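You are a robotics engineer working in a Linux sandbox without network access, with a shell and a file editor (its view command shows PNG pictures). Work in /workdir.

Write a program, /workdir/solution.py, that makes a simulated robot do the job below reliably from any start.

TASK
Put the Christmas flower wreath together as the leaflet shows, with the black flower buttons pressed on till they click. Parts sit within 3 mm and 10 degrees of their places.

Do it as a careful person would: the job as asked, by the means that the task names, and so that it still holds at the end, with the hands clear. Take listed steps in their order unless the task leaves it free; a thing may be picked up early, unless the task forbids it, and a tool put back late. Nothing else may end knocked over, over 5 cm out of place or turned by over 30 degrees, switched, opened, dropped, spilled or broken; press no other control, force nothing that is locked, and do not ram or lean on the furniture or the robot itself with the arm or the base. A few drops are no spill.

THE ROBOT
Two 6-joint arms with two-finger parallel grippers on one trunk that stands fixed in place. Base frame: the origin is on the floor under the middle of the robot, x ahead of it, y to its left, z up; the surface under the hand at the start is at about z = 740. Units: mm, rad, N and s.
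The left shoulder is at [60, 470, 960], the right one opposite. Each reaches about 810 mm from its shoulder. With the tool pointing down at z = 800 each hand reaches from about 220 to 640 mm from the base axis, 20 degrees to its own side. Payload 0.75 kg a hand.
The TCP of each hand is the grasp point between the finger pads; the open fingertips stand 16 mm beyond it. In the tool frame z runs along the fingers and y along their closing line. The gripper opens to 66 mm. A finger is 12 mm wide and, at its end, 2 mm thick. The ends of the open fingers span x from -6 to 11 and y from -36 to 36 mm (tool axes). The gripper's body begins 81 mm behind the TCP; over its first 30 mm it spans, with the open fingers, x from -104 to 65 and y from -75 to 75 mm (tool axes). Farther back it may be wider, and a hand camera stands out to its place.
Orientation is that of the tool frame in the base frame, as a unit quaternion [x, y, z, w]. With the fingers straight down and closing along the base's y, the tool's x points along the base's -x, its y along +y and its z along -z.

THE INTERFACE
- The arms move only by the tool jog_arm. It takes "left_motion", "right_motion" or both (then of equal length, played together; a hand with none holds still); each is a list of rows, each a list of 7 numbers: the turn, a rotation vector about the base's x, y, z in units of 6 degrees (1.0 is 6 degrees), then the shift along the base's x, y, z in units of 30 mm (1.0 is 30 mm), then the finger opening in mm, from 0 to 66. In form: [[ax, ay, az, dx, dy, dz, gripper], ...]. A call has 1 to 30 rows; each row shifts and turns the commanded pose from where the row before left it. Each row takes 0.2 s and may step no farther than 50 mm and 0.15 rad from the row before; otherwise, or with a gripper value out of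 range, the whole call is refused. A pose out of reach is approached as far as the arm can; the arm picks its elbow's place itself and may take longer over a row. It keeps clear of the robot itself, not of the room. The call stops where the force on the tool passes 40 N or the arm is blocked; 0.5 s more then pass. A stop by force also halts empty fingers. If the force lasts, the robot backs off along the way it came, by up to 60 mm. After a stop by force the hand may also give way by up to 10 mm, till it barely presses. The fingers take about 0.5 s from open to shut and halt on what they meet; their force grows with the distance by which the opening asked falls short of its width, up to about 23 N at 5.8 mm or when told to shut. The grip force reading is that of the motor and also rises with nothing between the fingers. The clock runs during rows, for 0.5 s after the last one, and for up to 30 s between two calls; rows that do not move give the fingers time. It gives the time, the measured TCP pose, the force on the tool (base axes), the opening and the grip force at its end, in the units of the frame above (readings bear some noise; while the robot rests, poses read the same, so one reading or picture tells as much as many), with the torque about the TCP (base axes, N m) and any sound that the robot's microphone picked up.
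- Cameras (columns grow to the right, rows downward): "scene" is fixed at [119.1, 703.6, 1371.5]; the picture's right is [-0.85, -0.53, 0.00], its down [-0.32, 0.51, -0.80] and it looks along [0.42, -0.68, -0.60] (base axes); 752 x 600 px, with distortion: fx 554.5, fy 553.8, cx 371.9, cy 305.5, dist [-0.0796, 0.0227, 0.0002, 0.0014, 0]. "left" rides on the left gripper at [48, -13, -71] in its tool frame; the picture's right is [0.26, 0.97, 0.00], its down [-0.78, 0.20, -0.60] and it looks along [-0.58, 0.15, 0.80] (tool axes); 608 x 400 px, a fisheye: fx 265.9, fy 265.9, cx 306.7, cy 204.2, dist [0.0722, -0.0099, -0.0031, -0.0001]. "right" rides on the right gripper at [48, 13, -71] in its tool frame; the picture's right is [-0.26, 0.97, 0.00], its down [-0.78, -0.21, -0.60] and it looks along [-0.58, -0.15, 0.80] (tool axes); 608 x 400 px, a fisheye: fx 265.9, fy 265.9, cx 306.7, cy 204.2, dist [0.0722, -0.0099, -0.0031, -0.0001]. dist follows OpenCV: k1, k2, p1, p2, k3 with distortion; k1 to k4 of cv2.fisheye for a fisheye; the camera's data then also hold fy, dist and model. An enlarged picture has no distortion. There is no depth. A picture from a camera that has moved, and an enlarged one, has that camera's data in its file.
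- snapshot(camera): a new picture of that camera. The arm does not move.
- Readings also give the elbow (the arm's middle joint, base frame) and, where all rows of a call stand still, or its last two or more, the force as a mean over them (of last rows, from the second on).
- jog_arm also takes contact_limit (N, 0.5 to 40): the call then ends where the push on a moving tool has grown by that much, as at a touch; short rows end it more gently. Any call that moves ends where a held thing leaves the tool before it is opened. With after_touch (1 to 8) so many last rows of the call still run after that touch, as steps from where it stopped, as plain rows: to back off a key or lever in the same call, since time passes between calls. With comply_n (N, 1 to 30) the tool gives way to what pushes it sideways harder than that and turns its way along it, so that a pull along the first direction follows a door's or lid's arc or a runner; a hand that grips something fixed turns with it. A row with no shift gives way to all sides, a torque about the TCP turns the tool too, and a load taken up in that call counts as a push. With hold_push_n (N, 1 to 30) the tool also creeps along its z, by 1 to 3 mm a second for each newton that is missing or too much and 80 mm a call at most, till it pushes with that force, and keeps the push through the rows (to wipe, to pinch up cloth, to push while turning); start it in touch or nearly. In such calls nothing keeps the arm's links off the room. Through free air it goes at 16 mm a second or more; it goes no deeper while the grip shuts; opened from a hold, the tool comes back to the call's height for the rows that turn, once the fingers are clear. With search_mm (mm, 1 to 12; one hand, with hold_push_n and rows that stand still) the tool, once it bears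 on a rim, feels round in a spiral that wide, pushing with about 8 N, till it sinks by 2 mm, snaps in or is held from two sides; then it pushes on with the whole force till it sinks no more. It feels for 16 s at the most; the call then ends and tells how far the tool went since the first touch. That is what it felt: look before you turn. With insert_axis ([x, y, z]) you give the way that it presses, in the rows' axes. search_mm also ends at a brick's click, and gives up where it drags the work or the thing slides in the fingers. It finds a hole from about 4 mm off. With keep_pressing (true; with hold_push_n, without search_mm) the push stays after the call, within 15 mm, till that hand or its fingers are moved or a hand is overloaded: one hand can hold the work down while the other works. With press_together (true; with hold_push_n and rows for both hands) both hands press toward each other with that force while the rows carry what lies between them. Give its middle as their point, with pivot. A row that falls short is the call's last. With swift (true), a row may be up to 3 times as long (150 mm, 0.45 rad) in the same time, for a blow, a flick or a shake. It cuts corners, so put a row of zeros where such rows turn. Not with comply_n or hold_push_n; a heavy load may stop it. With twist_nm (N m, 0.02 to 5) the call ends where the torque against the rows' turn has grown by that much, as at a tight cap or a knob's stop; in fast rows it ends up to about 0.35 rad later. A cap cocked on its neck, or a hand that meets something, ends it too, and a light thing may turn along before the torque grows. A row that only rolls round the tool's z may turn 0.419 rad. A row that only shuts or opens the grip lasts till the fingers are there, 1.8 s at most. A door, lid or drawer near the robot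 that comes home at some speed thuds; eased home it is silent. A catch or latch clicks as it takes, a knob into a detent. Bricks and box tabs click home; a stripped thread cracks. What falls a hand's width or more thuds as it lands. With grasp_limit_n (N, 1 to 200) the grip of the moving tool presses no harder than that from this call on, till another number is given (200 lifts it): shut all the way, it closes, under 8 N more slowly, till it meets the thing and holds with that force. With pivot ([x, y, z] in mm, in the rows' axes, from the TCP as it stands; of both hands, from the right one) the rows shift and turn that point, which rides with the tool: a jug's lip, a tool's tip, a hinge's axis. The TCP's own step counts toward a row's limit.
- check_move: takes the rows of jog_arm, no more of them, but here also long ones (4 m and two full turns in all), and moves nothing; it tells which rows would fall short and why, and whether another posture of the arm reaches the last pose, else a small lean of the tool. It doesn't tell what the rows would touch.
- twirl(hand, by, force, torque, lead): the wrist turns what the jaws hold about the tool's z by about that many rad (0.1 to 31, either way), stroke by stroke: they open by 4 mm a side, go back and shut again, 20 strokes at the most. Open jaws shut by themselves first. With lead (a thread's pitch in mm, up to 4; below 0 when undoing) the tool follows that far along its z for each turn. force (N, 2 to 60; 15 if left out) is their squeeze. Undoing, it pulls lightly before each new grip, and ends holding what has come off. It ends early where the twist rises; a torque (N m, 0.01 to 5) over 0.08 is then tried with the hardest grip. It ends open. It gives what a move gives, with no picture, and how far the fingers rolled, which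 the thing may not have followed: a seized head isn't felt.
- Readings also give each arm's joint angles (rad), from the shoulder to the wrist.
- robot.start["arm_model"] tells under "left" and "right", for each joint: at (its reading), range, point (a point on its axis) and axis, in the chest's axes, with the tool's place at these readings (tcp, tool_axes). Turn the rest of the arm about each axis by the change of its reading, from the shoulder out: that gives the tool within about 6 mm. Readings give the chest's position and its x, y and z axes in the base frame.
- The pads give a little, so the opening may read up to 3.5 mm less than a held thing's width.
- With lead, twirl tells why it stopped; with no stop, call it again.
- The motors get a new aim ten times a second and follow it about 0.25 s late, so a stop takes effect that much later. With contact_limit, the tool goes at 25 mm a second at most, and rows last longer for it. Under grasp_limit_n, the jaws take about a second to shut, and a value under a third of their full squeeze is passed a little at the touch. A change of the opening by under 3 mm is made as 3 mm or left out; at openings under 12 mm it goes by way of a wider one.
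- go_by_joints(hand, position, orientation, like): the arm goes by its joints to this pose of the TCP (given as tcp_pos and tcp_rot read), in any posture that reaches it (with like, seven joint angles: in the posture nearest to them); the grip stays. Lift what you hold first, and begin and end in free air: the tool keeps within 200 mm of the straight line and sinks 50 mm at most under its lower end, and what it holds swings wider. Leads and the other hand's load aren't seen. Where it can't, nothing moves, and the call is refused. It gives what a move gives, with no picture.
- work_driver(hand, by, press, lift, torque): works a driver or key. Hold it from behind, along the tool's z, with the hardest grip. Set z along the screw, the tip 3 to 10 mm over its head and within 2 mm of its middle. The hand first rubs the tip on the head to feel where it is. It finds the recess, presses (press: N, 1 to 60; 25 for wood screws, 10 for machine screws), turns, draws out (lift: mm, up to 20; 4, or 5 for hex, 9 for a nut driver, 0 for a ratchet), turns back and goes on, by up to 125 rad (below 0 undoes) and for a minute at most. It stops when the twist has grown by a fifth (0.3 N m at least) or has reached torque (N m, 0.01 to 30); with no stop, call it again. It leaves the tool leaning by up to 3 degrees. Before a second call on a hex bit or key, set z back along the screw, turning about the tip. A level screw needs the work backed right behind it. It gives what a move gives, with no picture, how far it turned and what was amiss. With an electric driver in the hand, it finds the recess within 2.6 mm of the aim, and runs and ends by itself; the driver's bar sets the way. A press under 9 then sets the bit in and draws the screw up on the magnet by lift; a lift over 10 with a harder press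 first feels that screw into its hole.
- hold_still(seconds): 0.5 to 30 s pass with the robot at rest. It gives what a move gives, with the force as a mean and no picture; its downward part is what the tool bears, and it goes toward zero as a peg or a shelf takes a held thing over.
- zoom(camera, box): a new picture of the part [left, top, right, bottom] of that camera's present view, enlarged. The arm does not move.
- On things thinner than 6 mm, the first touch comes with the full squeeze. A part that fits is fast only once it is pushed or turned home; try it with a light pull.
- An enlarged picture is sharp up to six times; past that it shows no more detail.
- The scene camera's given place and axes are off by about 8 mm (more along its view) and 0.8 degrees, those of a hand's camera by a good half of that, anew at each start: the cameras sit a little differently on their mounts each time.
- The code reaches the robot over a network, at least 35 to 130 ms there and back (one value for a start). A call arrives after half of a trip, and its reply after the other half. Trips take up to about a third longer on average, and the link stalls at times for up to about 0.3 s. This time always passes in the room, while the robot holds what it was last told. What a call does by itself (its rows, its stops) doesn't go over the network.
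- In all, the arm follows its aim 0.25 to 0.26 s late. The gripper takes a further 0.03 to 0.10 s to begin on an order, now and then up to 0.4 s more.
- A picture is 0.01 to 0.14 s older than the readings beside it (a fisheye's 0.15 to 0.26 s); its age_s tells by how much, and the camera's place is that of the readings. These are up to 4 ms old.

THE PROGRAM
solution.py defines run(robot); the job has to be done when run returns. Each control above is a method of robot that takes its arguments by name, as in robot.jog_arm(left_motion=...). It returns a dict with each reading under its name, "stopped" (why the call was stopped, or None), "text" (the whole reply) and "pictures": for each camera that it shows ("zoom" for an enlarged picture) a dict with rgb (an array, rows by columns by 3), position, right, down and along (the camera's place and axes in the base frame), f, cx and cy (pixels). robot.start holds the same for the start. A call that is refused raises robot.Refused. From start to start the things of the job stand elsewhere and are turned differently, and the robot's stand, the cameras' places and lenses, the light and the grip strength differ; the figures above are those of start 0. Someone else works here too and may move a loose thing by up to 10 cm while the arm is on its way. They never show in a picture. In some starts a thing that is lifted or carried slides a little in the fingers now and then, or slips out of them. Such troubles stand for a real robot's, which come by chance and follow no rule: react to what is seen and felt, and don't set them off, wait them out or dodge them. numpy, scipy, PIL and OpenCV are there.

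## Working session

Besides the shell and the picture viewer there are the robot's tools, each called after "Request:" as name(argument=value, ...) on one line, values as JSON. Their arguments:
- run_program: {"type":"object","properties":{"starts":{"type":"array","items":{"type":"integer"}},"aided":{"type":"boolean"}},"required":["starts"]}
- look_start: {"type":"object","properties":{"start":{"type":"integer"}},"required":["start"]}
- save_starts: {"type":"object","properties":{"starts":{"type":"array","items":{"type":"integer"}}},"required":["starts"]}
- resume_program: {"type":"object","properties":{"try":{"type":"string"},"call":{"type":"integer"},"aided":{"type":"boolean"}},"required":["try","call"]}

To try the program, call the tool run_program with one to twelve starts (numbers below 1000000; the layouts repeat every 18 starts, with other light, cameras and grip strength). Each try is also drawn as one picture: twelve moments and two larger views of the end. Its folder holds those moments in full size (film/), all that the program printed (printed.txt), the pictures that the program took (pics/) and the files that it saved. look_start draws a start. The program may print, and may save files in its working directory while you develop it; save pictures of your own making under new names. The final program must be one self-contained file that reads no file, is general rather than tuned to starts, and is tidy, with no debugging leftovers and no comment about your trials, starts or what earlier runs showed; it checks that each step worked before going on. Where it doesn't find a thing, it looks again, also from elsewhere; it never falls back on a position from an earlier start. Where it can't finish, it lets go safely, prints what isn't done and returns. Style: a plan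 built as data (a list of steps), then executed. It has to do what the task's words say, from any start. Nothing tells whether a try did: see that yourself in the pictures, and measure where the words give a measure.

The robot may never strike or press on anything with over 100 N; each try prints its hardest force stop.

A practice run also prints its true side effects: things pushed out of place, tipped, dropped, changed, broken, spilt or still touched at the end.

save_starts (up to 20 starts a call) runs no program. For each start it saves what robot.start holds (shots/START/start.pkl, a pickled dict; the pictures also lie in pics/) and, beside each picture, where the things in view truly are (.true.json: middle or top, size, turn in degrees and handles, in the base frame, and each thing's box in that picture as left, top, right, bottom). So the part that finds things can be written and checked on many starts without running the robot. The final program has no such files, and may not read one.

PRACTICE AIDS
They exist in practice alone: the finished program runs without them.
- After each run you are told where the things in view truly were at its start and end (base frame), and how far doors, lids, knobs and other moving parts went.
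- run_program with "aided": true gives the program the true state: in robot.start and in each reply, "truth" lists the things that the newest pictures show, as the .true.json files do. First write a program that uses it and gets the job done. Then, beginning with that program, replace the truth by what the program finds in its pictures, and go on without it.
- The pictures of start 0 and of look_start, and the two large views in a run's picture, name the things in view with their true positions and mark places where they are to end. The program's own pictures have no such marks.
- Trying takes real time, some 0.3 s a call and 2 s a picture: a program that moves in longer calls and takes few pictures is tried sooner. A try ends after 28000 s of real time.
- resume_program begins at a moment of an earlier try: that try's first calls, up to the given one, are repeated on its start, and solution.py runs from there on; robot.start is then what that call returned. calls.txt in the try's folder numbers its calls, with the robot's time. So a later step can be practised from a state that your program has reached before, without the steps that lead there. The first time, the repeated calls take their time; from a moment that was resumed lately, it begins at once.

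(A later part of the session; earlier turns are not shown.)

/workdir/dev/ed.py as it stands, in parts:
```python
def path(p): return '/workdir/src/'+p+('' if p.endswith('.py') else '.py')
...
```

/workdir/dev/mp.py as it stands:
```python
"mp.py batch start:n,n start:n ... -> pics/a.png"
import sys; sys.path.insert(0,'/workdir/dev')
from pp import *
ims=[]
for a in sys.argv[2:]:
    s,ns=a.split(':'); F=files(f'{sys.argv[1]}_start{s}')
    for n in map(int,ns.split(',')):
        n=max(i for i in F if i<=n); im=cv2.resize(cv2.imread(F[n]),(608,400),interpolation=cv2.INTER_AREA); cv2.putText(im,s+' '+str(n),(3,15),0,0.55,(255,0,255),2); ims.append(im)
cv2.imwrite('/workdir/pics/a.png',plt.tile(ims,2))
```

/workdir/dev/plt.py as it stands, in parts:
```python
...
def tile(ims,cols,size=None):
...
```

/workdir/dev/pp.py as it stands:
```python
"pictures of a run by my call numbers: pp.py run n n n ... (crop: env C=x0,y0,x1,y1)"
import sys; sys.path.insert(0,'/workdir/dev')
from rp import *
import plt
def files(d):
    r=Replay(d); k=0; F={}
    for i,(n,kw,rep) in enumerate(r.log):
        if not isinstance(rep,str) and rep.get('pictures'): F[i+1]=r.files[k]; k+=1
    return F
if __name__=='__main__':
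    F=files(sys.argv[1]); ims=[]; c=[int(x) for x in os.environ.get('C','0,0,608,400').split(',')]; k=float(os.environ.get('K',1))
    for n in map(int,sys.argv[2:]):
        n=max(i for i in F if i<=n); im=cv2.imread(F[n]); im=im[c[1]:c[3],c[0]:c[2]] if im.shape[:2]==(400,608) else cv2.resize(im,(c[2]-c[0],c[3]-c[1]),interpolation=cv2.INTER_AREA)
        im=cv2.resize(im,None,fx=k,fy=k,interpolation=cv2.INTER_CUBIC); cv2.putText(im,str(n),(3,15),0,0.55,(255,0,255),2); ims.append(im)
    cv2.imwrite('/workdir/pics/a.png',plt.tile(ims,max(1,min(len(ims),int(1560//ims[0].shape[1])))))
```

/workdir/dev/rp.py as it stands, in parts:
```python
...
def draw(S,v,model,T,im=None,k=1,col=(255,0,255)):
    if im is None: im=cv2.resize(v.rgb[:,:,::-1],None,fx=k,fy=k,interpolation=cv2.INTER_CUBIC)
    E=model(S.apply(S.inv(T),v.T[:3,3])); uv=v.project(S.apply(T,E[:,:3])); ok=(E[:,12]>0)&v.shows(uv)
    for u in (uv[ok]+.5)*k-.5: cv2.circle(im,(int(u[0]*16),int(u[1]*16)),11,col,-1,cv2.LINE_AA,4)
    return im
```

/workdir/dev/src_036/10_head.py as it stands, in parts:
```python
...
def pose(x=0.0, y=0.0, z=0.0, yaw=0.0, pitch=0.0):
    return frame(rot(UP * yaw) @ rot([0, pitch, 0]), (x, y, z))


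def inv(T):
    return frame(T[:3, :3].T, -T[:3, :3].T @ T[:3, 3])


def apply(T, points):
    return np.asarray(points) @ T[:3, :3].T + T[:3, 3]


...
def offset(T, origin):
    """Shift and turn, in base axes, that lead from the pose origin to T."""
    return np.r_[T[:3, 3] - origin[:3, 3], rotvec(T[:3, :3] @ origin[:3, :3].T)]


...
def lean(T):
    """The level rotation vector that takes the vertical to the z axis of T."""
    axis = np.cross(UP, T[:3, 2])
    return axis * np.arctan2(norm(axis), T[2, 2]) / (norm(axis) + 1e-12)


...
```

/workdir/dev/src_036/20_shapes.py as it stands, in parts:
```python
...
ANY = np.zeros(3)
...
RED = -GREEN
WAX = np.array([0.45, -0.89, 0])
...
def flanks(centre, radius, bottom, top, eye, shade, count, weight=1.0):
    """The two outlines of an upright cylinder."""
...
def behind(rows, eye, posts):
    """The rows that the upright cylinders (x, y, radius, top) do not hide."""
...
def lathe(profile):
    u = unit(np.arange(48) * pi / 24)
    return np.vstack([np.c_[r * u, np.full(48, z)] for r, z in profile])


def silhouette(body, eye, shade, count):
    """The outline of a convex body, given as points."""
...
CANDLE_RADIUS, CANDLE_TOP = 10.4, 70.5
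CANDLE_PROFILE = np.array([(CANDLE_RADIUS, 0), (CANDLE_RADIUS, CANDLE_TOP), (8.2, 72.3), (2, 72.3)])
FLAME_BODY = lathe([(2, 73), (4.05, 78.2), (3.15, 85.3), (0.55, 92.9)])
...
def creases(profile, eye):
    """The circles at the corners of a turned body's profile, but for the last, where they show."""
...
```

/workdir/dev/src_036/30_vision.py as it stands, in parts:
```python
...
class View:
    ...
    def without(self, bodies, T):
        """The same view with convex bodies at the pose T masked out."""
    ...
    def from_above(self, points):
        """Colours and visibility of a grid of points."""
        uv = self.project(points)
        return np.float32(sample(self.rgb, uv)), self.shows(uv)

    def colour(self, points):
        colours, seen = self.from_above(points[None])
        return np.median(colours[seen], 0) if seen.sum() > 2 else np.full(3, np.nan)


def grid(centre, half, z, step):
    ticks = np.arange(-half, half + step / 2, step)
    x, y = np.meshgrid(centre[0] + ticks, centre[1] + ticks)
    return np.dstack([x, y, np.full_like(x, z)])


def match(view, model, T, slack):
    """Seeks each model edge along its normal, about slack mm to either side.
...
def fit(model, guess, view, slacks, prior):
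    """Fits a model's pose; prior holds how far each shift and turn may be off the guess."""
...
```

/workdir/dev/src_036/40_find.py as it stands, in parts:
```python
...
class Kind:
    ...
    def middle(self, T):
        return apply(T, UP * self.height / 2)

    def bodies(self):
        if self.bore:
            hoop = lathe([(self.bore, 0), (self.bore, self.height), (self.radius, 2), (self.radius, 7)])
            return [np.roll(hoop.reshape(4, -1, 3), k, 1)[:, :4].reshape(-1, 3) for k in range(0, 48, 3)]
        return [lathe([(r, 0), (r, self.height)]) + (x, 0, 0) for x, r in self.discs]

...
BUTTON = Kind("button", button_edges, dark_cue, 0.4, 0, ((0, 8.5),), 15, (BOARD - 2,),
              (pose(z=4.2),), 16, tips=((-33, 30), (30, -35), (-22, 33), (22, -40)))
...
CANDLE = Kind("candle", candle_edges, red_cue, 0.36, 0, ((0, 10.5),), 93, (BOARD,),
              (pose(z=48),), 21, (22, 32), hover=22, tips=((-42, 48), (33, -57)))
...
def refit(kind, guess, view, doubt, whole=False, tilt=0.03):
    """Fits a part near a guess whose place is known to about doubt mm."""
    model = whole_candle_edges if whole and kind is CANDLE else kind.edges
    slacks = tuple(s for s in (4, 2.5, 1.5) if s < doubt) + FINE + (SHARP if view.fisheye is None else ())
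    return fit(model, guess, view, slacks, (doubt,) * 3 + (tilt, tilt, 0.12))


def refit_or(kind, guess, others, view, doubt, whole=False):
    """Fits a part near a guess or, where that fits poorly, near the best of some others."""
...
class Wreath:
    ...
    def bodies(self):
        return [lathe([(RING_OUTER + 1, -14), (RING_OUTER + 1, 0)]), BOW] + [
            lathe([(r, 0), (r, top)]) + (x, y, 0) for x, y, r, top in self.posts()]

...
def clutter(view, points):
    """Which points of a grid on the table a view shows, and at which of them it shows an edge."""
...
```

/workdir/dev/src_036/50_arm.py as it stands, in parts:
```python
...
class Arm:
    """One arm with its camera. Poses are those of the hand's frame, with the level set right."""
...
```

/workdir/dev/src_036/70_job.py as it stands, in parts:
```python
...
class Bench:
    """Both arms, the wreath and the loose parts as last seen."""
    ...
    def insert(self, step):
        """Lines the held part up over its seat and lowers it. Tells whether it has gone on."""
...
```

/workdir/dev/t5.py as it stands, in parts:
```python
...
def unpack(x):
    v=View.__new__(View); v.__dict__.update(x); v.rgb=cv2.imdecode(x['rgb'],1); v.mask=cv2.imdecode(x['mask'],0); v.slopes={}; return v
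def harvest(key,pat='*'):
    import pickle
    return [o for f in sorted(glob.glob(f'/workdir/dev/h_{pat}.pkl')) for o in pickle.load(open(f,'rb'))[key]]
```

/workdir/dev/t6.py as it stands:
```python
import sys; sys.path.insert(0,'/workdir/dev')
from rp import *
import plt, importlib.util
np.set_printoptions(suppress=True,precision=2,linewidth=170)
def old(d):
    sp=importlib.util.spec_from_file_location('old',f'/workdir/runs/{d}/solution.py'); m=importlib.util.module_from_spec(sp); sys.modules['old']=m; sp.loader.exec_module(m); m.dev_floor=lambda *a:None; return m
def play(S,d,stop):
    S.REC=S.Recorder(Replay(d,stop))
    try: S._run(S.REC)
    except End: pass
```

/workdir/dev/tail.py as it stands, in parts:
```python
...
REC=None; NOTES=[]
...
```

View /workdir/pics/a.png

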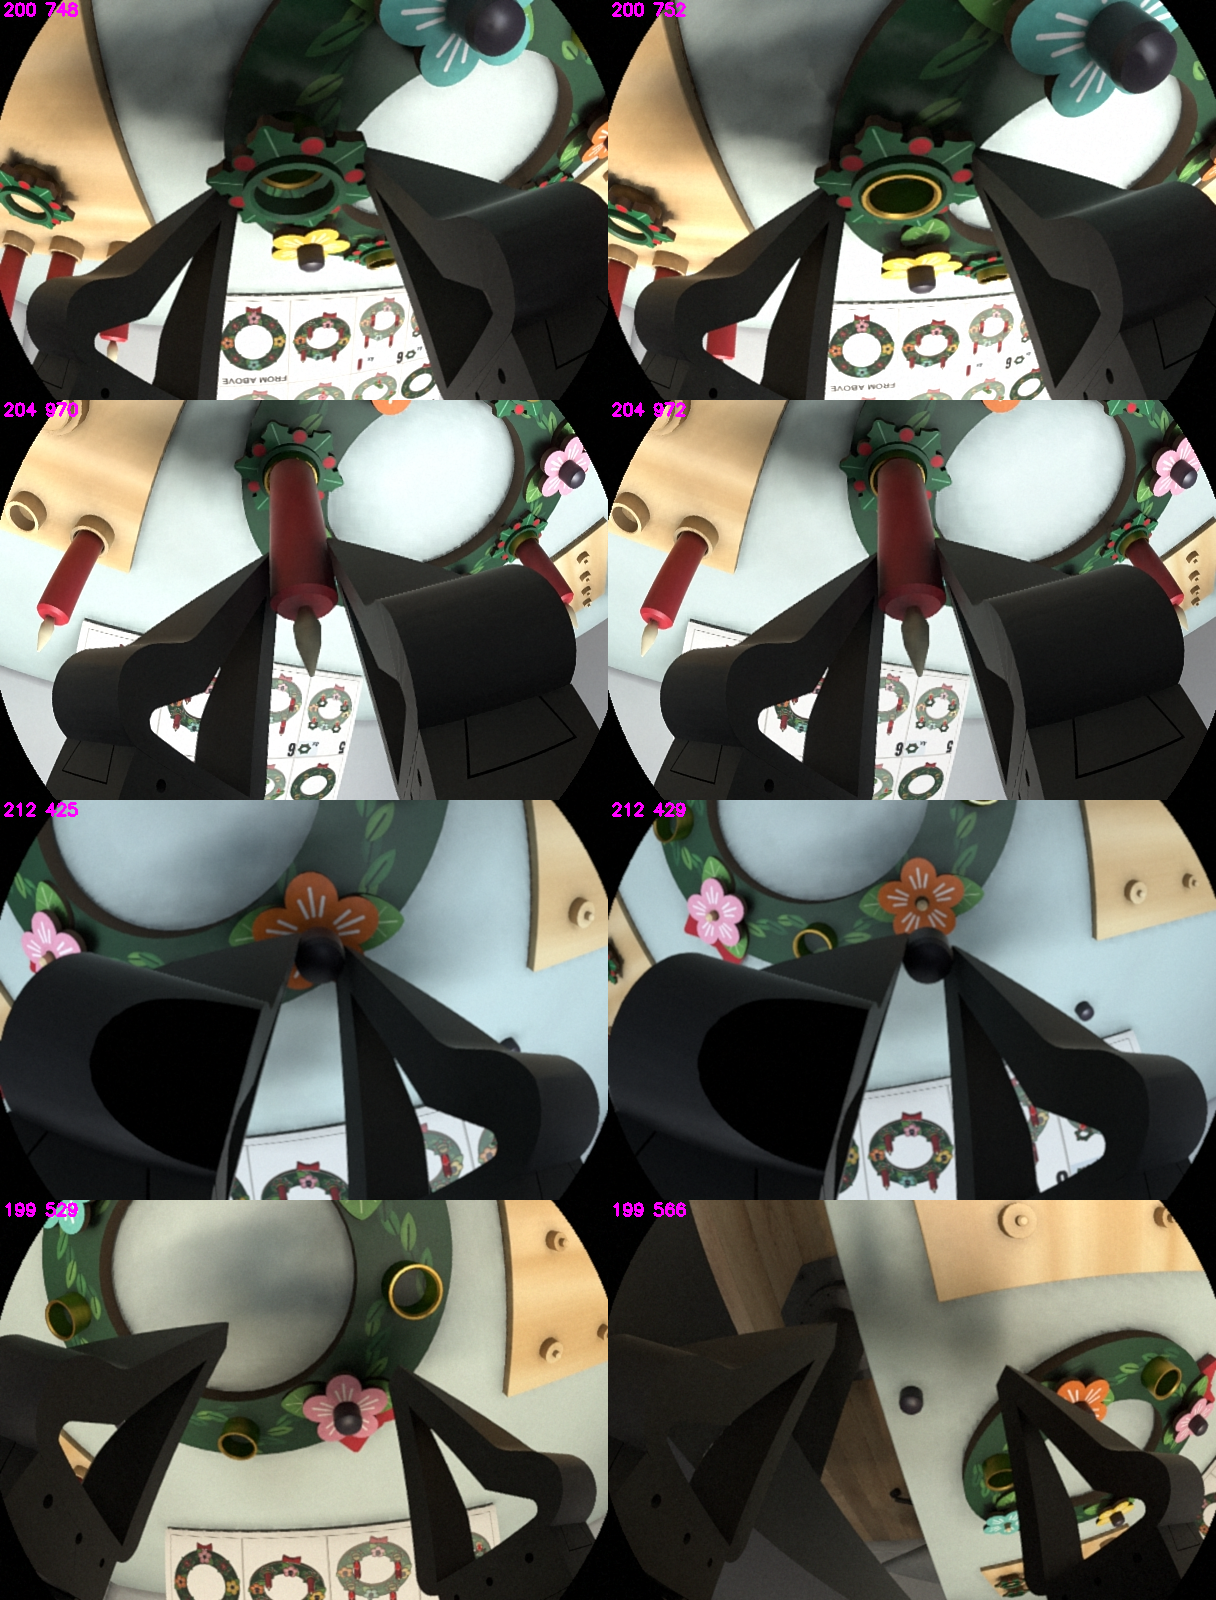

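```bash
cd /workdir && cat dev/harvest.py dev/t5.py | head -70; for a in 199:529 204:369 205:495; do s=${a%:*}; n=${a#*:}; echo == $s; awk -F'[][ ]' -v b=$n '$2<=b' runs/036_start$s/notes.txt | grep -E "found button|STEP button" | cut -c1-90 | tail -22; done
```

```text
"harvest.py run: replays a run, keeps button views and ring views"
import sys; sys.path.insert(0,'/workdir/dev')
from t6 import *
import pickle,zlib
d=sys.argv[1]; S=old(d); out={'pose':[],'refit':[],'ring':[]}
def pack(v):
    x=dict(v.__dict__); x['slopes']={}; x['rgb']=cv2.imencode('.png',v.rgb)[1]; x['mask']=cv2.imencode('.png',v.mask)[1]; x['T']=v.T.copy(); return x
bp,rf,nr=S.button_pose,S.refit,S.Bench.note_ring
def f(view,middle):
    r=bp(view,middle); out['pose'].append((d,S.REC.n,pack(view),middle,r.T,r.quality)); return r
def g(kind,guess,views,doubt,*a,**k):
    r=rf(kind,guess,views,doubt,*a,**k)
    if kind is S.BUTTON and doubt<5: out['refit'].append((d,S.REC.n,pack(views[0]),guess,r.T,r.quality,doubt))
    return r
steps=[s for st in S.PLAN for s in st]
def h(self,found,view):
    nr(self,found,view)
    if not self.held and self.arm.pose[2,3]>830: out['ring'].append((d,S.REC.n,pack(view),self.wreath.T.copy(),[steps.index(s) for s in self.wreath.done]))
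S.button_pose,S.refit,S.Bench.note_ring=f,g,h
play(S,d,None)
pickle.dump(out,open(f'/workdir/dev/h_{d}.pkl','wb'))
import sys; sys.path.insert(0,'/workdir/dev')
from rp import *
np.set_printoptions(suppress=True,precision=2,linewidth=170)
import plt,solution as S
from solution import *
def state(d,upto,side='left',cal=None):
    "arm and views by call number (no level correction)"
    r=Replay(d); arms={s:Arm(r,s) for s in('left','right')}; V={}
    while r.i<min(len(r.log),upto):
        n,k,rep=r.log[r.i]
        if n in('snapshot','zoom'):
            a=arms[k['camera']]
            if a.lens is None: a.grip=lambda o:None; a.calibrate()
            else:
                p=getattr(r,n)()['pictures']; p=p.get('zoom') or p[k['camera']]
                V[r.i]=(a.pose,a.gap,View(p,a.pose@a.mount).without(finger_bodies(a.gap),a.pose))
        else:
            r.i+=1
            if not isinstance(rep,str):
                for a in arms.values(): a.take(rep)
    return arms,V
def unpack(x):
    v=View.__new__(View); v.__dict__.update(x); v.rgb=cv2.imdecode(x['rgb'],1); v.mask=cv2.imdecode(x['mask'],0); v.slopes={}; return v
def harvest(key,pat='*'):
    import pickle
    return [o for f in sorted(glob.glob(f'/workdir/dev/h_{pat}.pkl')) for o in pickle.load(open(f,'rb'))[key]]
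== 199
[41 60] found button None [593.36 281.02 740.65  -0.03  -0.14   0.32] 1.00
[41 60] found button None [400.41 385.43 743.19   0.03   0.13  -0.4 ] 0.99
[44 64] found button None [592.84 281.13 736.69  -0.08  -0.28  -0.71] 1.00
[44 64] found button None [583.05 212.09 747.19   0.04  -0.05  -0.59] 0.96
[381 597] STEP button None [97.5  0.  16.   0.   0.   0. ] 432.10
[384 602] found button None [404.49 388.7  750.2   -0.     0.08  -0.33] 0.97
[412 643] STEP button None [ -0.  -97.5  16.    0.    0.  -90. ] 524.57
[415 648] found button None [591.93 282.86 737.29  -0.04   0.05   0.12] 0.98
[450 701] STEP button None [ 0.  97.5 16.   0.   0.  90. ] 552.64
[453 706] found button None [584.13 213.48 738.65  -0.08   0.02  -0.47] 0.83
[457 711] found button None [584.13 212.76 738.28  -0.04  -0.02  -0.04] 0.88
[490 763] found button None [433.45 112.05 744.95  -0.    -0.06   0.25] 0.53
[526 814] STEP button None [-97.5   0.   16.    0.    0.  180. ] 524.95
== 204
[41 57] found button None [372.81 616.47 742.86   0.07  -0.01  -0.23] 1.00
[41 57] found button None [414.54 271.84 739.32  -0.18   0.03   0.1 ] 1.00
[41 57] found button None [409.5  448.24 741.97   0.14   0.03   0.59] 1.00
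[41 57] found button None [568.74 498.77 748.04  -0.03  -0.05   0.41] 1.00
[44 61] found button None [572.23 500.98 740.52   0.13  -0.04   1.29] 1.00
[307 454] STEP button None [ -0.  -97.5  16.    0.    0.  -90. ] 381.09
[310 461] found button None [373.95 625.1  737.15   0.04  -0.02  -0.19] 0.99
[333 492] STEP button None [-97.5   0.   16.    0.    0.  180. ] 447.64
[336 497] found button None [411.21 448.59 750.62  -0.03   0.12  -0.71] 0.98
[366 540] STEP button None [97.5  0.  16.   0.   0.   0. ] 513.97
== 205
[41 60] found button None [661.55 435.92 743.74   0.02  -0.04  -0.47] 0.81
[41 60] found button None [507.62 402.27 741.06  -0.02  -0.2   -0.25] 0.99
[41 60] found button None [327.1  330.61 736.44  -0.1    0.28  -0.42] 1.00
[44 64] found button None [515.25 139.21 744.4   -0.03  -0.     0.19] 0.64
[44 64] found button None [511.36 416.7  742.5    0.06  -0.05  -0.27] 0.99
[383 580] STEP button None [ -0.  -97.5  16.    0.    0.  -90. ] 476.82
[386 585] found button None [335.28 335.04 736.83   0.03   0.05   0.16] 0.97
[412 624] STEP button None [-97.5   0.   16.    0.    0.  180. ] 526.77
[415 629] found button None [504.52 413.65 748.62  -0.03   0.01   0.56] 0.98
[484 728] STEP button None [ 0.  97.5 16.   0.   0.  90. ] 509.03
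[487 736] found button None [663.35 463.94 737.52   0.06  -0.01  -0.06] 0.96
[491 742] found button None [665.44 459.84 738.17   0.05  -0.06   0.12] 0.99
```

```bash
cd /workdir && cat > dev/harv3.py <<'E'
"harv3.py run: replays a run, keeps see_part views, seat checks and held views"
import sys; sys.path.insert(0,'/workdir/dev')
from t6 import *
import pickle
d=sys.argv[1]; S=old(d); out={'see':[],'seat':[],'held':[],'stock':[]}; last={}
def pack(v):
    x=dict(v.__dict__); x['slopes']={}; x['rgb']=cv2.imencode('.png',v.rgb)[1]; x['mask']=cv2.imencode('.png',v.mask)[1]; x['T']=v.T.copy(); return x
ol,sp,seated,sh,sg=S.Arm.look,S.Bench.see_part,S.Bench.is_seated,S.Bench.see_held,S.Bench.sight_parts
steps=[s for st in S.PLAN for s in st]
def look(self,at=None,radius=None):
    v=ol(self,at,radius)
    if at is None: last['v']=v; last['n']=S.REC.n
    return v
def see(self,part):
    T0=part.T.copy(); ok=False
    try: sp(self,part); ok=True
    finally:
        if part.kind is S.BUTTON or not ok or self.rubble: out['see'].append((d,last['n'],part.kind.name,pack(last['v']),T0,part.T.copy() if ok else None))
def seat(self,step,view):
    r=seated(self,step,view)
    if step.kind is S.CANDLE: out['seat'].append((d,S.REC.n,pack(view),self.wreath.T@step.seat,r))
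    return r
def held(self,view,whole=True):
    g=self.held.T.copy(); sh(self,view,whole)
    if self.held.kind is S.CANDLE: out['held'].append((d,S.REC.n,pack(view),self.arm.pose,g,self.held.T.copy(),whole,self.wreath.T.copy()))
def sight(self,view,kind,place,half,z,askew):
    r=sg(self,view,kind,place,half,z,askew)
    if kind is S.BUTTON and half>100: out['stock'].append((d,S.REC.n,pack(view),place,self.wreath.T.copy(),[p.T for p in r]))
    return r
S.Arm.look,S.Bench.see_part,S.Bench.is_seated,S.Bench.see_held,S.Bench.sight_parts=look,see,seat,held,sight
play(S,d,None)
pickle.dump(out,open(f'/workdir/dev/h_g{d}.pkl','wb'))
E
ls runs | grep ^036 | OMP_NUM_THREADS=1 timeout 570 xargs -P2 -n1 python3 dev/harv3.py; ls dev/h_g*; python3 dev/mp.py 036 204:369 205:495
```

```text
The wreath is complete.
The wreath is complete.
The wreath is complete.
The wreath is complete.
The wreath is complete.
The wreath is complete.
The wreath is complete.
The wreath is complete.
The wreath is complete.
The wreath is complete.
The wreath is complete.
The wreath is complete.
dev/h_g036_start199.pkl
dev/h_g036_start200.pkl
dev/h_g036_start201.pkl
dev/h_g036_start202.pkl
dev/h_g036_start204.pkl
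dev/h_g036_start205.pkl
dev/h_g036_start206.pkl
dev/h_g036_start208.pkl
dev/h_g036_start211.pkl
dev/h_g036_start212.pkl
dev/h_g036_start213.pkl
dev/h_g036_start215.pkl
```

View /workdir/pics/a.png

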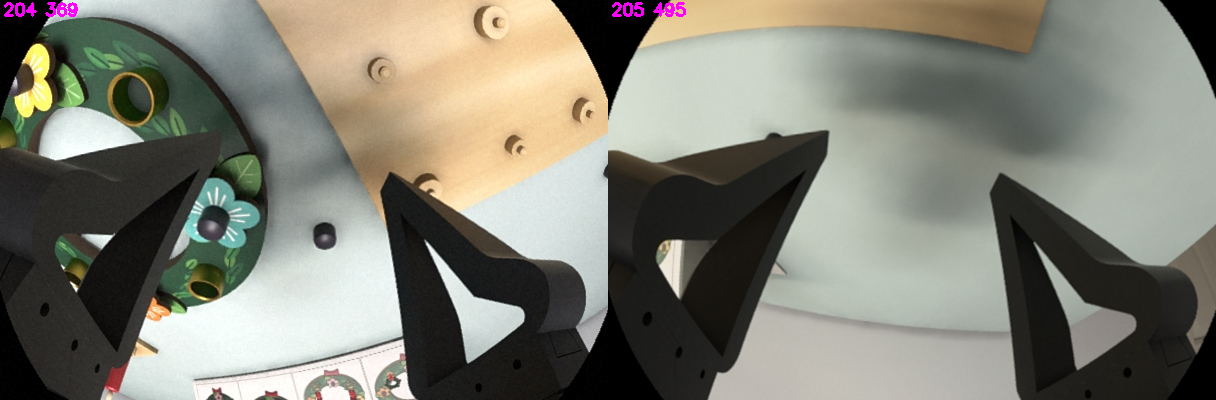

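```bash
cd /workdir && cat > dev/t16.py <<'E'
import sys; sys.path.insert(0,'/workdir/dev')
from t5 import *
ims=[]
for d,n,v,P,g,H,whole,W in harvest('held','g036_start204'):
    if n in (930,932,938,970,972,1040):
        v=unpack(v); k=4
        im=cv2.resize(np.uint8(255*(v.rgb[:,:,::-1]/255.)**0.6),None,fx=k,fy=k,interpolation=cv2.INTER_CUBIC)
        draw(S,v,whole_candle_edges,P@H,im,k,(0,255,255)); draw(S,v,cup_edges,W,im,k,(255,255,0))
        im=im[10*k:290*k,235*k:365*k].copy(); cv2.putText(im,str(n),(3,25),0,0.9,(255,0,255),2); ims.append(im)
cv2.imwrite('/workdir/pics/a.png',np.hstack([ims[i] for i in (0,2,3)]))
E
python3 dev/t16.py; grep -E "^\[(9[12][0-9]|93[0-2]) " runs/036_start204/notes.txt | grep -v "ring\|colour" | cut -c1-130
```

```text
[912 1339] land [ 0.6   0.22 -1.19  0.28 -4.74  2.69] [-0.41 -0.66 -0.38 -0.15  3.83  0.54]
[913 1341] band gap 51.50
[914 1342] slid [403.99  89.91 753.47  -0.2   -0.15 167.62] [405.78  89.8  166.48] 51.50
[916 1344] slid [405.11  91.48 752.29  -0.31   0.16 152.65] [405.78  89.8  151.48] 51.50
[920 1348] plan -40.75 2 7 0 inf None 0
[920 1348] STEP candle None [-68.94  68.94   0.     0.     0.   135.  ] 600.70
[920 1348] pose cost 2.39 None
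[923 1353] found candle None [ 536.36 -157.99  748.1     1.1     0.17   -0.3 ] 0.76
[923 1353] see [ 536.45 -157.88  748.22    1.24    0.01   -0.41] 0.77 [1.04 0.58 0.78 0.01 0.01 0.12]
[923 1353] pose cost 2.40 None
[924 1356] land [ 0.07  0.17  1.58  2.26 -2.15 -3.05] [-0.17 -0.57 -0.86 -0.04  1.94  1.61]
[925 1356] at grip [-0.53 -1.24 -0.64] [ 1.04 -0.68  0.55] 0.79
[926 1357] gap 19.60
[930 1364] slid? 0.57 0.65
[930 1364] held [-19.86   1.27 -44.64   0.96  20.69 -29.13] 0.65 gap 19.60
[931 1367] land [ 0.43  0.04 -0.33 -0.85 -0.63 -0.82] [-0.14 -0.51 -0.22  0.86  1.07  0.39]
[932 1367] slid? 0.56 0.68
[932 1367] held [-10.71  -1.97 -45.68  -1.69  12.86 -29.11] 0.68 gap 19.60
[932 1367] misfit [ 9.04 -3.17 21.69] [ 4.03 -7.24 -0.43]
```

View /workdir/pics/a.png

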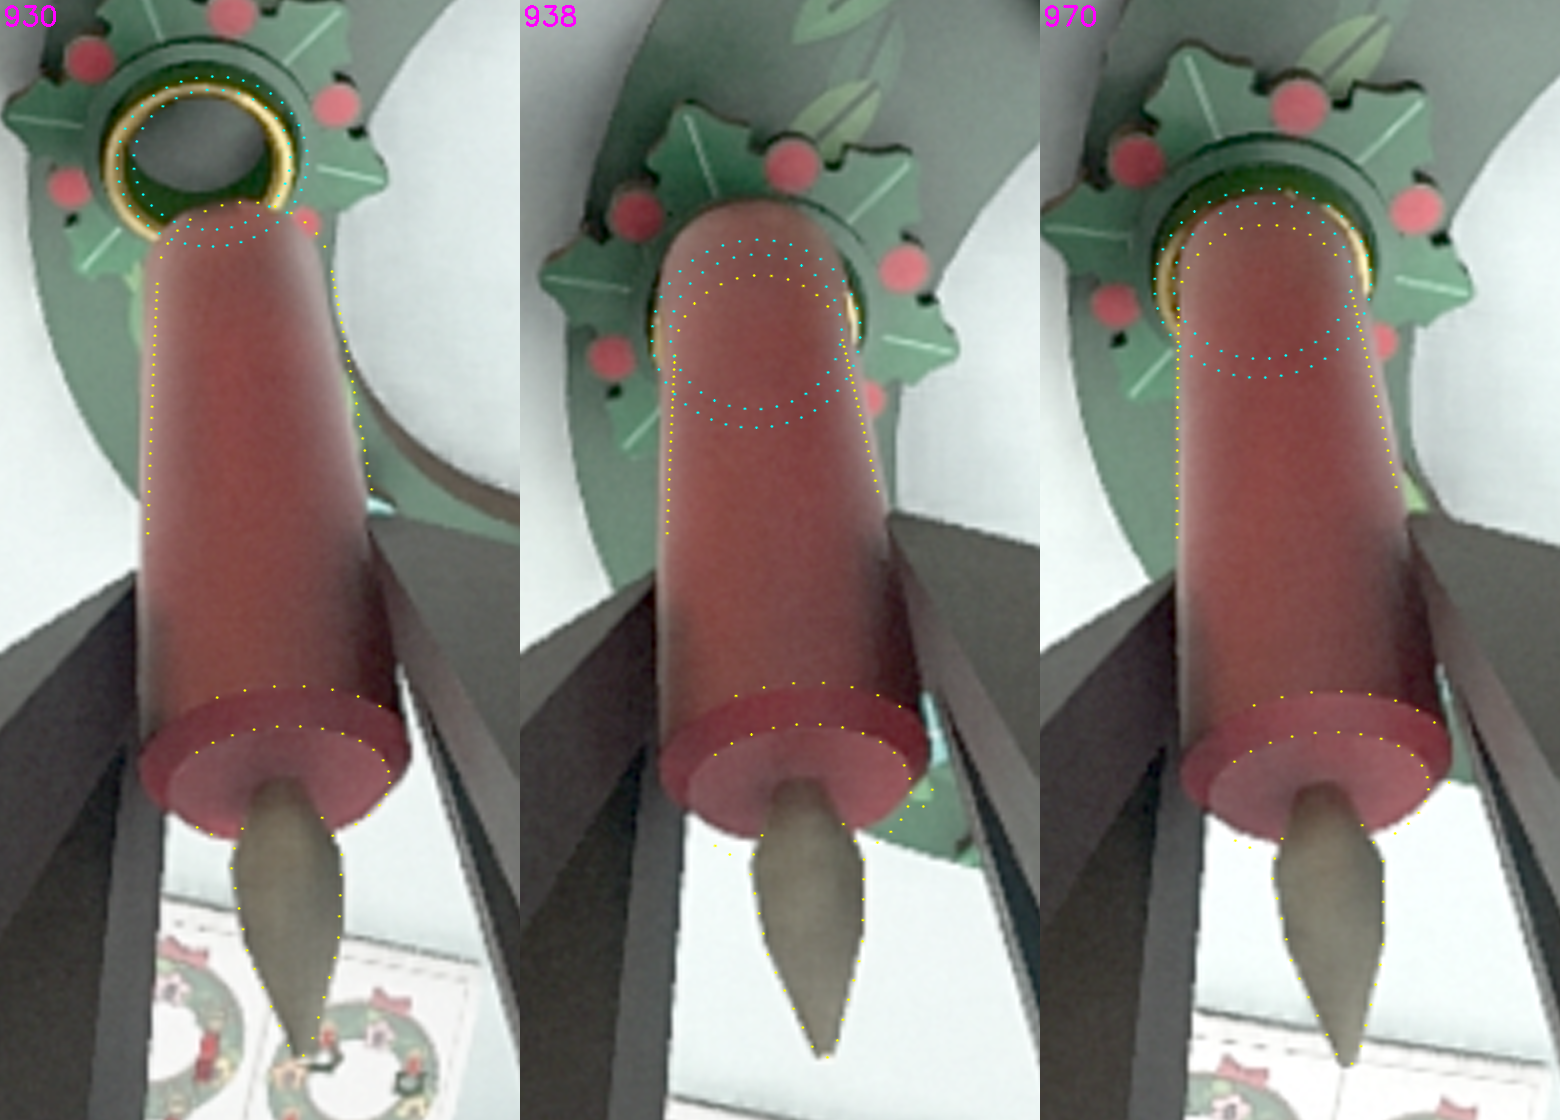

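```bash
cd /workdir && cat > dev/t17.py <<'E'
import sys; sys.path.insert(0,'/workdir/dev')
from t5 import *
H=[h for h in harvest('held','g036*') if h[6]]
groups=[]
for h in H:
    if groups and groups[-1][-1][0]==h[0] and np.allclose(h[4][:2,:2],groups[-1][-1][5][:2,:2],atol=.03) and h[1]-groups[-1][-1][1]<14: groups[-1].append(h)
    else: groups.append([h])
def make(shade,wfoot,footshade,nfl=36):
    def m(eye,_=None):
        flame = silhouette(FLAME_BODY, eye, ANY, 30)
        cr=behind(creases(CANDLE_PROFILE, eye), eye, [(0, 0, 4.8, 88)])
        foot=cr[:,2]<1; cr[foot,12]*=wfoot; cr[foot,9:12]=footshade
        return np.r_[flanks(np.zeros(2), CANDLE_RADIUS, 1, CANDLE_TOP - 2, eye, shade, nfl), flame[flame[:, 2] > 75], cr]
    return m
V={'any':make(ANY,1,ANY),'wax':make(WAX,1,WAX),'red':make(RED,1,RED),'red3':make(RED,3,RED),'any3red':make(ANY,3,RED),'wax3red':make(WAX,3,RED)}
for name in sys.argv[1:]:
    S.whole_candle_edges=V[name]; dev=[]; Q=[]; Y=[]; bad=[]
    for g in groups:
        T=g[0][4]; out=[]
        for d,n,v,P,_,_,_,W in g:
            v=unpack(v)
            slid=[P@pose(x,0,z,pitch=p)@T for x,z in((0,0),(0,-6),(5,-3),(-5,-3)) for p in(0,-.25,.25)]
            f=refit_or(CANDLE,P@T,slid,v,2,True); T=inv(P)@f.T; out.append(np.r_[T[:3,3],np.degrees(lean(T)[:2])]); Q.append(f.quality)
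        out=np.array(out); e=out-np.median(out,0); dev+=list(e) if len(g)>2 else []; Y+=list(out[:,[1,3]])
        if abs(e[:,:2]).max()>1: bad.append((d[-3:],g[0][1],abs(e[:,:2]).max().round(1)))
    dev=np.array(dev); print(name,len(groups),len(Q),'rms',np.sqrt((dev**2).mean(0)),'y,roll sd',np.std(Y,0),'q',np.percentile(Q,[0,5,50,95]),[(a,b,float(c)) for a,b,c in bad])
E
export OMP_NUM_THREADS=1; python3 dev/t17.py any wax red & python3 dev/t17.py red3 any3red wax3red; wait
```

```text
any 51 137 rms [1.49 0.38 0.33 0.3  1.32] y,roll sd [0.71 0.67] q [0.56 0.61 0.73 0.83] [('204', 930, 7.1), ('208', 936, 1.0), ('212', 914, 1.0)]
wax 51 137 rms [2.23 0.59 0.63 0.45 1.85] y,roll sd [0.69 0.64] q [0.44 0.47 0.58 0.77] [('204', 930, 9.1), ('205', 954, 4.9), ('205', 1080, 5.3), ('208', 936, 8.1), ('211', 820, 4.7), ('213', 844, 2.0), ('213', 987, 3.3), ('215', 827, 1.5)]
red 51 137 rms [0.33 0.09 0.23 0.09 0.38] y,roll sd [0.47 0.52] q [0.52 0.56 0.63 0.76] [('204', 930, 1.1)]
red3 51 137 rms [0.32 0.08 0.23 0.09 0.37] y,roll sd [0.46 0.51] q [0.47 0.51 0.59 0.75] [('199', 833, 1.5), ('204', 930, 1.1)]
any3red 51 137 rms [0.33 0.1  0.21 0.1  0.41] y,roll sd [0.49 0.53] q [0.5  0.55 0.66 0.78] [('199', 833, 1.4), ('204', 930, 1.1), ('211', 820, 2.5)]
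wax3red 51 137 rms [0.32 0.09 0.24 0.09 0.37] y,roll sd [0.44 0.5 ] q [0.36 0.44 0.57 0.74] [('199', 833, 1.5), ('204', 930, 1.2)]
```

```bash
cd /workdir && cat > dev/t18.py <<'E'
import sys; sys.path.insert(0,'/workdir/dev')
from t5 import *
import dataclasses
H=harvest('seat','g036*')
def make(shade,cut):
    def m(eye):
        flame = silhouette(FLAME_BODY, eye, ANY, 30)
        rows=np.r_[flanks(np.zeros(2), CANDLE_RADIUS, 1, CANDLE_TOP - 2, eye, shade, 36), flame[flame[:, 2] > 75], behind(creases(CANDLE_PROFILE, eye), eye, [(0, 0, 4.8, 88)])]
        return rows[rows[:,2]>cut]
    return m
for name,sh in (('wax',WAX),('red',RED)):
    K=dataclasses.replace(CANDLE,edges=make(sh,20)); R=[]
    for d,n,v,seat,r in H:
        f=refit(K,seat,unpack(v),3); e=offset(f.T,seat); R.append([norm(e[:2]),e[2],np.degrees(norm(e[3:5])),f.quality,f.support])
    R=np.array(R); print(name,len(R)); print(np.percentile(R,[0,2,10,50,90,98,100],axis=0))
    print([(H[i][0][-3:],H[i][1]) for i in np.where((norm(R[:,:2],axis=1)>2.8)|(R[:,3]<.36)|(R[:,4]<30))[0]])
E
cat > dev/t19.py <<'E'
import sys; sys.path.insert(0,'/workdir/dev')
from t5 import *
def clutter2(view, points):
    image, seen = view.from_above(points)
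    image = np.log(cv2.GaussianBlur(image, (0, 0), 0.7) + 25)
    def slope(im): return norm(np.hypot(cv2.Sobel(im, -1, 1, 0), cv2.Sobel(im, -1, 0, 1)), axis=2) / 8
    edge=slope(image-cv2.GaussianBlur(image,(0,0),float(os.environ.get('B',2.5))))
    ray = points - view.T[:3, 3]
    seen = ndimage.binary_erosion(seen, iterations=2) & (norm(ray[..., :2], axis=2) < -1.4 * ray[..., 2])
    return seen, seen & (edge > float(os.environ.get('T',0.035)))
ims=[]; ratios=[]
for d,n,kind,v,T0,T in harvest('see','g036*'):
    v=unpack(v)
    if kind!='button': continue
    if T is None:
        for p in [fit(button_outline,pose(*pt),v,(3,2,1,1,1.3),(8,8,8,.02,.02,.2)) for pt in [T0[:3,3]]]:
            print(d,n,'lost',p.quality,v.colour(apply(p.T,lathe([(5,7)]))),v.colour(apply(p.T,lathe([(15,7)]))))
        continue
    b,g=v.colour(apply(T,lathe([(5,7)]))),v.colour(apply(T,lathe([(15,7)])))
    if T[2,2]>.9: ratios.append(b.max()/g.max())
    K=BUTTON; pts=grid(K.middle(T),K.width/2+28,K.middle(T)[2]-4,0.8); w=v.without([b*(1.1,1.1,1) for b in K.bodies()],T)
    e1,e2=clutter(w,pts)[1],clutter2(w,pts)[1]
    if not (e1.any() or e2.any()): continue
    im=np.uint8(v.from_above(pts)[0])[:,:,::-1].copy(); a=im.copy(); a[e1]=(0,0,255); c=im.copy(); c[e2]=(0,255,0)
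    ims.append(cv2.resize(np.hstack([a,c]),None,fx=1.4,fy=1.4,interpolation=cv2.INTER_NEAREST))
print(np.sort(ratios)); print(len(ims))
cv2.imwrite('/workdir/pics/a.png',plt.tile(ims[:66],6))
E
export OMP_NUM_THREADS=1; python3 dev/t18.py & python3 dev/t19.py; wait
```

```text
036_start199 529 lost 0.08232410556901729 [85. 89. 82.] [92.  98.5 89. ]
036_start199 566 lost 0.046988295554797714 [102. 104.  90.] [105. 108.  94.]
036_start204 369 lost 0.20076446151129673 [120.  128.5 126.5] [138.  140.  126.5]
036_start205 495 lost 0.00571118142254737 [140.5 145.5 134. ] [134.5 138.5 127. ]
[0.24 0.24 0.26 0.26 0.27 0.27 0.28 0.28 0.28 0.28 0.28 0.29 0.29 0.29 0.29 0.29 0.3  0.3  0.3  0.3  0.3  0.3  0.3  0.3  0.31 0.31 0.31 0.31 0.31 0.32 0.32 0.32 0.32
 0.32 0.32 0.33 0.33 0.33 0.33 0.33 0.33 0.34 0.34 0.34 0.34 0.34 0.34 0.34 0.34 0.35 0.35 0.35 0.35 0.35 0.35 0.35 0.36 0.36 0.36 0.37 0.37 0.37 0.37 0.37 0.37 0.37
 0.38 0.38 0.38 0.38 0.38 0.38 0.38 0.38 0.39 0.39 0.39 0.4  0.41]
70
wax 127
[[  0.    -1.7    0.     0.     0.  ]
 [  0.    -1.37   0.     0.     0.  ]
 [  0.08  -0.96   0.08   0.51  35.38]
 [  0.64   0.     0.34   0.67  80.69]
 [  1.35   1.65   0.68   0.81  94.87]
 [  1.78   3.72   0.86   0.86 103.69]
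 [  2.17   4.87   1.26   0.92 106.44]]
[('199', 923), ('199', 923), ('199', 929), ('200', 1050), ('200', 1050), ('201', 839), ('202', 824), ('202', 824), ('204', 1030), ('204', 1084), ('205', 1094), ('205', 1094), ('206', 914), ('208', 978), ('211', 857), ('211', 860), ('211', 863), ('211', 866), ('211', 908), ('211', 911), ('213', 1028), ('215', 857)]
red 127
[[ 0.   -1.    0.    0.    0.  ]
 [ 0.   -0.82  0.    0.    0.  ]
 [ 0.17 -0.54  0.07  0.51 32.75]
 [ 0.61  0.3   0.3   0.61 75.47]
 [ 1.25  1.9   0.64  0.76 87.77]
 [ 1.89  3.72  1.06  0.86 94.97]
 [ 2.4   4.87  1.5   0.92 99.02]]
[('199', 923), ('199', 923), ('199', 929), ('200', 1050), ('200', 1050), ('201', 839), ('202', 824), ('202', 824), ('204', 1030), ('204', 1084), ('205', 1094), ('205', 1094), ('206', 914), ('208', 978), ('211', 860), ('211', 863), ('211', 866), ('211', 911), ('211', 914), ('213', 1028), ('215', 857)]
```

View /workdir/pics/a.png

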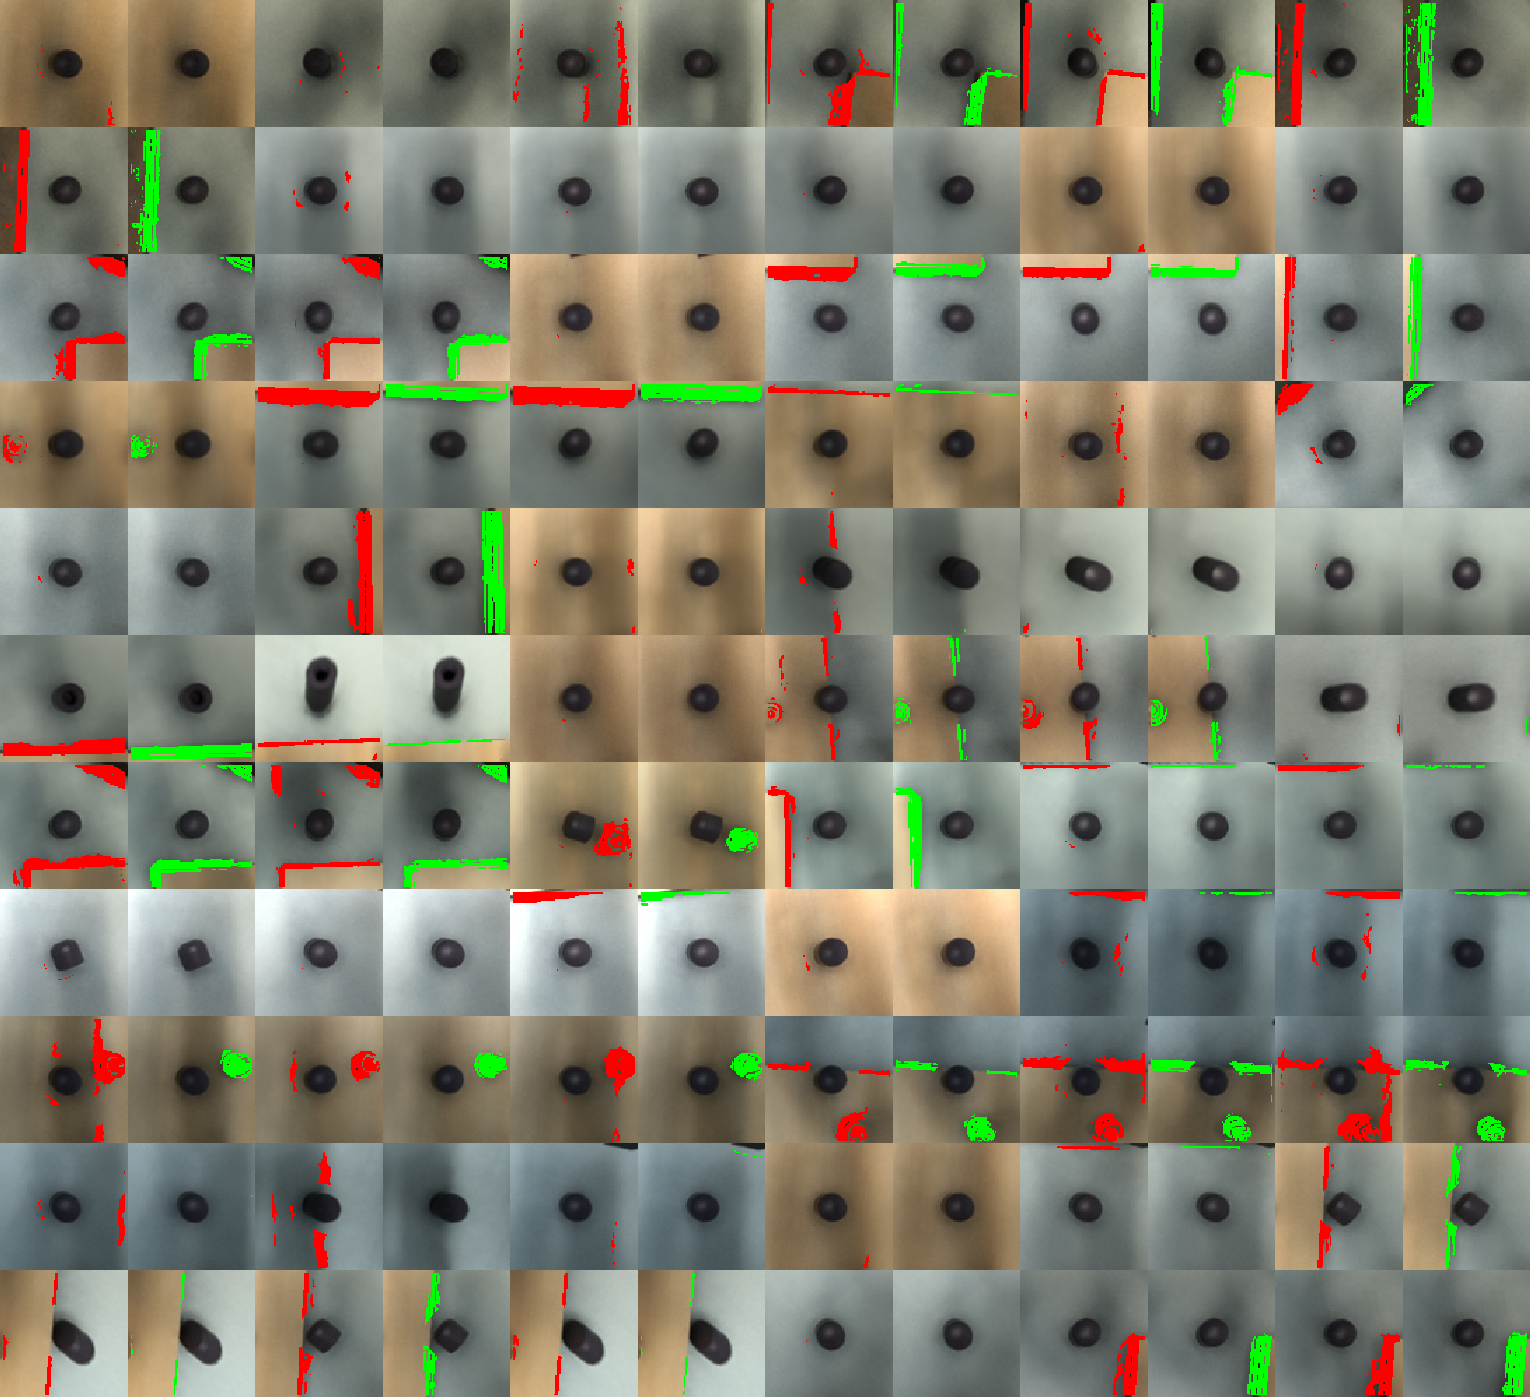

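```bash
cd /workdir && cat dev/ed.py; python3 - <<'E'
import re,glob,numpy as np
first=[];later=[];pairs=[]
for f in sorted(glob.glob('runs/03[26]_*/notes.txt')):
    prev=None
    for l in open(f):
        m=re.match(r'\[(\d+) \d+\] land \[([^\]]*)\]',l)
        if m:
            n=int(m[1]); e=np.array(m[2].split(),float)
            if prev and prev[0]==n-1: later.append(e[2]); pairs.append((prev[1][2],e[2],f[5:17],n))
            else: first.append(e[2])
            prev=(n,e)
print(len(first),np.percentile(first,[0,1,50,90,99,100]).round(1)); print(len(later),np.percentile(later,[0,1,50,90,99,100]).round(1))
for p in pairs:
    if p[1]>2.4: print(p)
E
cat > dev/t20.py <<'E'
import sys; sys.path.insert(0,'/workdir/dev')
from t5 import *
ims=[]
for d,n,v,place,W,_ in harvest('stock','g036*')[::4][:12]:
    v=unpack(v); pts=grid(place,260,742,2.); image,seen=v.from_above(pts); seen,e1=clutter(v,pts)
    L=np.log(cv2.GaussianBlur(image,(0,0),.7)+25)
    def slope(im): return norm(np.hypot(cv2.Sobel(im,-1,1,0),cv2.Sobel(im,-1,0,1)),axis=2)/8
    e2=e1&(slope(L-cv2.GaussianBlur(L,(0,0),2.5))>0.03)
    im=np.uint8(image)[:,:,::-1].copy(); im[e1]=(0,0,255); im[e2]=(0,200,0); ims.append(cv2.resize(im,None,fx=1.45,fy=1.45,interpolation=cv2.INTER_NEAREST))
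cv2.imwrite('/workdir/pics/a.png',plt.tile(ims,4))
E
python3 dev/t20.py
```

```text
def path(p): return '/workdir/src/'+p+('' if p.endswith('.py') else '.py')
def sub(p,*pairs):
    p=path(p); s=open(p).read()
    for a,b in pairs:
        assert s.count(a)==1,(p,s.count(a),a)
        s=s.replace(a,b)
    open(p,'w').write(s)
def between(p,a,b,new):
    p=path(p); s=open(p).read(); i=s.index(a); j=s.index(b,i) if b else len(s); open(p,'w').write(s[:i]+new+s[j:])
1675 [-6.5 -3.5  0.2  2.2  4.3  6.5]
2114 [-5.  -3.1 -0.   1.3  2.7  6.4]
(np.float64(2.2), np.float64(2.48), '032_start104', 394)
(np.float64(2.35), np.float64(2.55), '032_start104', 666)
(np.float64(3.32), np.float64(3.42), '032_start104', 852)
(np.float64(4.34), np.float64(2.93), '032_start108', 881)
(np.float64(5.49), np.float64(2.99), '032_start115', 264)
(np.float64(4.23), np.float64(2.55), '032_start117', 201)
(np.float64(4.27), np.float64(2.57), '032_start117', 474)
(np.float64(2.64), np.float64(2.53), '032_start117', 677)
(np.float64(2.53), np.float64(2.43), '032_start117', 678)
(np.float64(2.43), np.float64(2.54), '032_start117', 679)
(np.float64(2.54), np.float64(2.45), '032_start117', 680)
(np.float64(4.26), np.float64(2.68), '032_start120', 210)
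(np.float64(3.55), np.float64(2.45), '032_start120', 1073)
(np.float64(2.36), np.float64(2.55), '032_start131', 823)
(np.float64(4.22), np.float64(3.52), '032_start131', 862)
(np.float64(-0.24), np.float64(2.58), '032_start131', 982)
(np.float64(2.75), np.float64(2.65), '032_start139', 395)
(np.float64(1.63), np.float64(2.74), '032_start139', 845)
(np.float64(3.71), np.float64(2.52), '032_start140', 598)
(np.float64(5.37), np.float64(3.47), '032_start140', 849)
(np.float64(3.8), np.float64(2.71), '032_start142', 533)
(np.float64(4.63), np.float64(2.63), '032_start142', 881)
(np.float64(-3.08), np.float64(3.02), '032_start142', 931)
(np.float64(1.4), np.float64(2.68), '032_start142', 959)
(np.float64(5.82), np.float64(3.22), '032_start143', 728)
(np.float64(3.22), np.float64(3.52), '032_start143', 729)
(np.float64(4.17), np.float64(2.96), '036_start199', 851)
(np.float64(4.71), np.float64(2.98), '036_start200', 206)
(np.float64(2.98), np.float64(2.65), '036_start200', 207)
(np.float64(2.84), np.float64(2.45), '036_start200', 563)
(np.float64(4.92), np.float64(2.81), '036_start200', 966)
(np.float64(3.22), np.float64(2.41), '036_start200', 998)
(np.float64(4.95), np.float64(2.55), '036_start202', 757)
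(np.float64(5.12), np.float64(3.12), '036_start204', 860)
(np.float64(2.55), np.float64(2.55), '036_start206', 842)
(np.float64(4.72), np.float64(2.53), '036_start211', 195)
(np.float64(3.96), np.float64(2.65), '036_start211', 782)
(np.float64(3.01), np.float64(2.54), '036_start212', 772)
(np.float64(3.81), np.float64(2.51), '036_start212', 951)
(np.float64(2.79), np.float64(3.3), '036_start213', 300)
(np.float64(6.49), np.float64(6.39), '036_start213', 358)
(np.float64(6.25), np.float64(3.66), '036_start213', 385)
(np.float64(3.66), np.float64(2.62), '036_start213', 386)
(np.float64(3.85), np.float64(3.15), '036_start213', 833)
(np.float64(4.12), np.float64(3.92), '036_start215', 367)
(np.float64(3.92), np.float64(4.05), '036_start215', 368)
```

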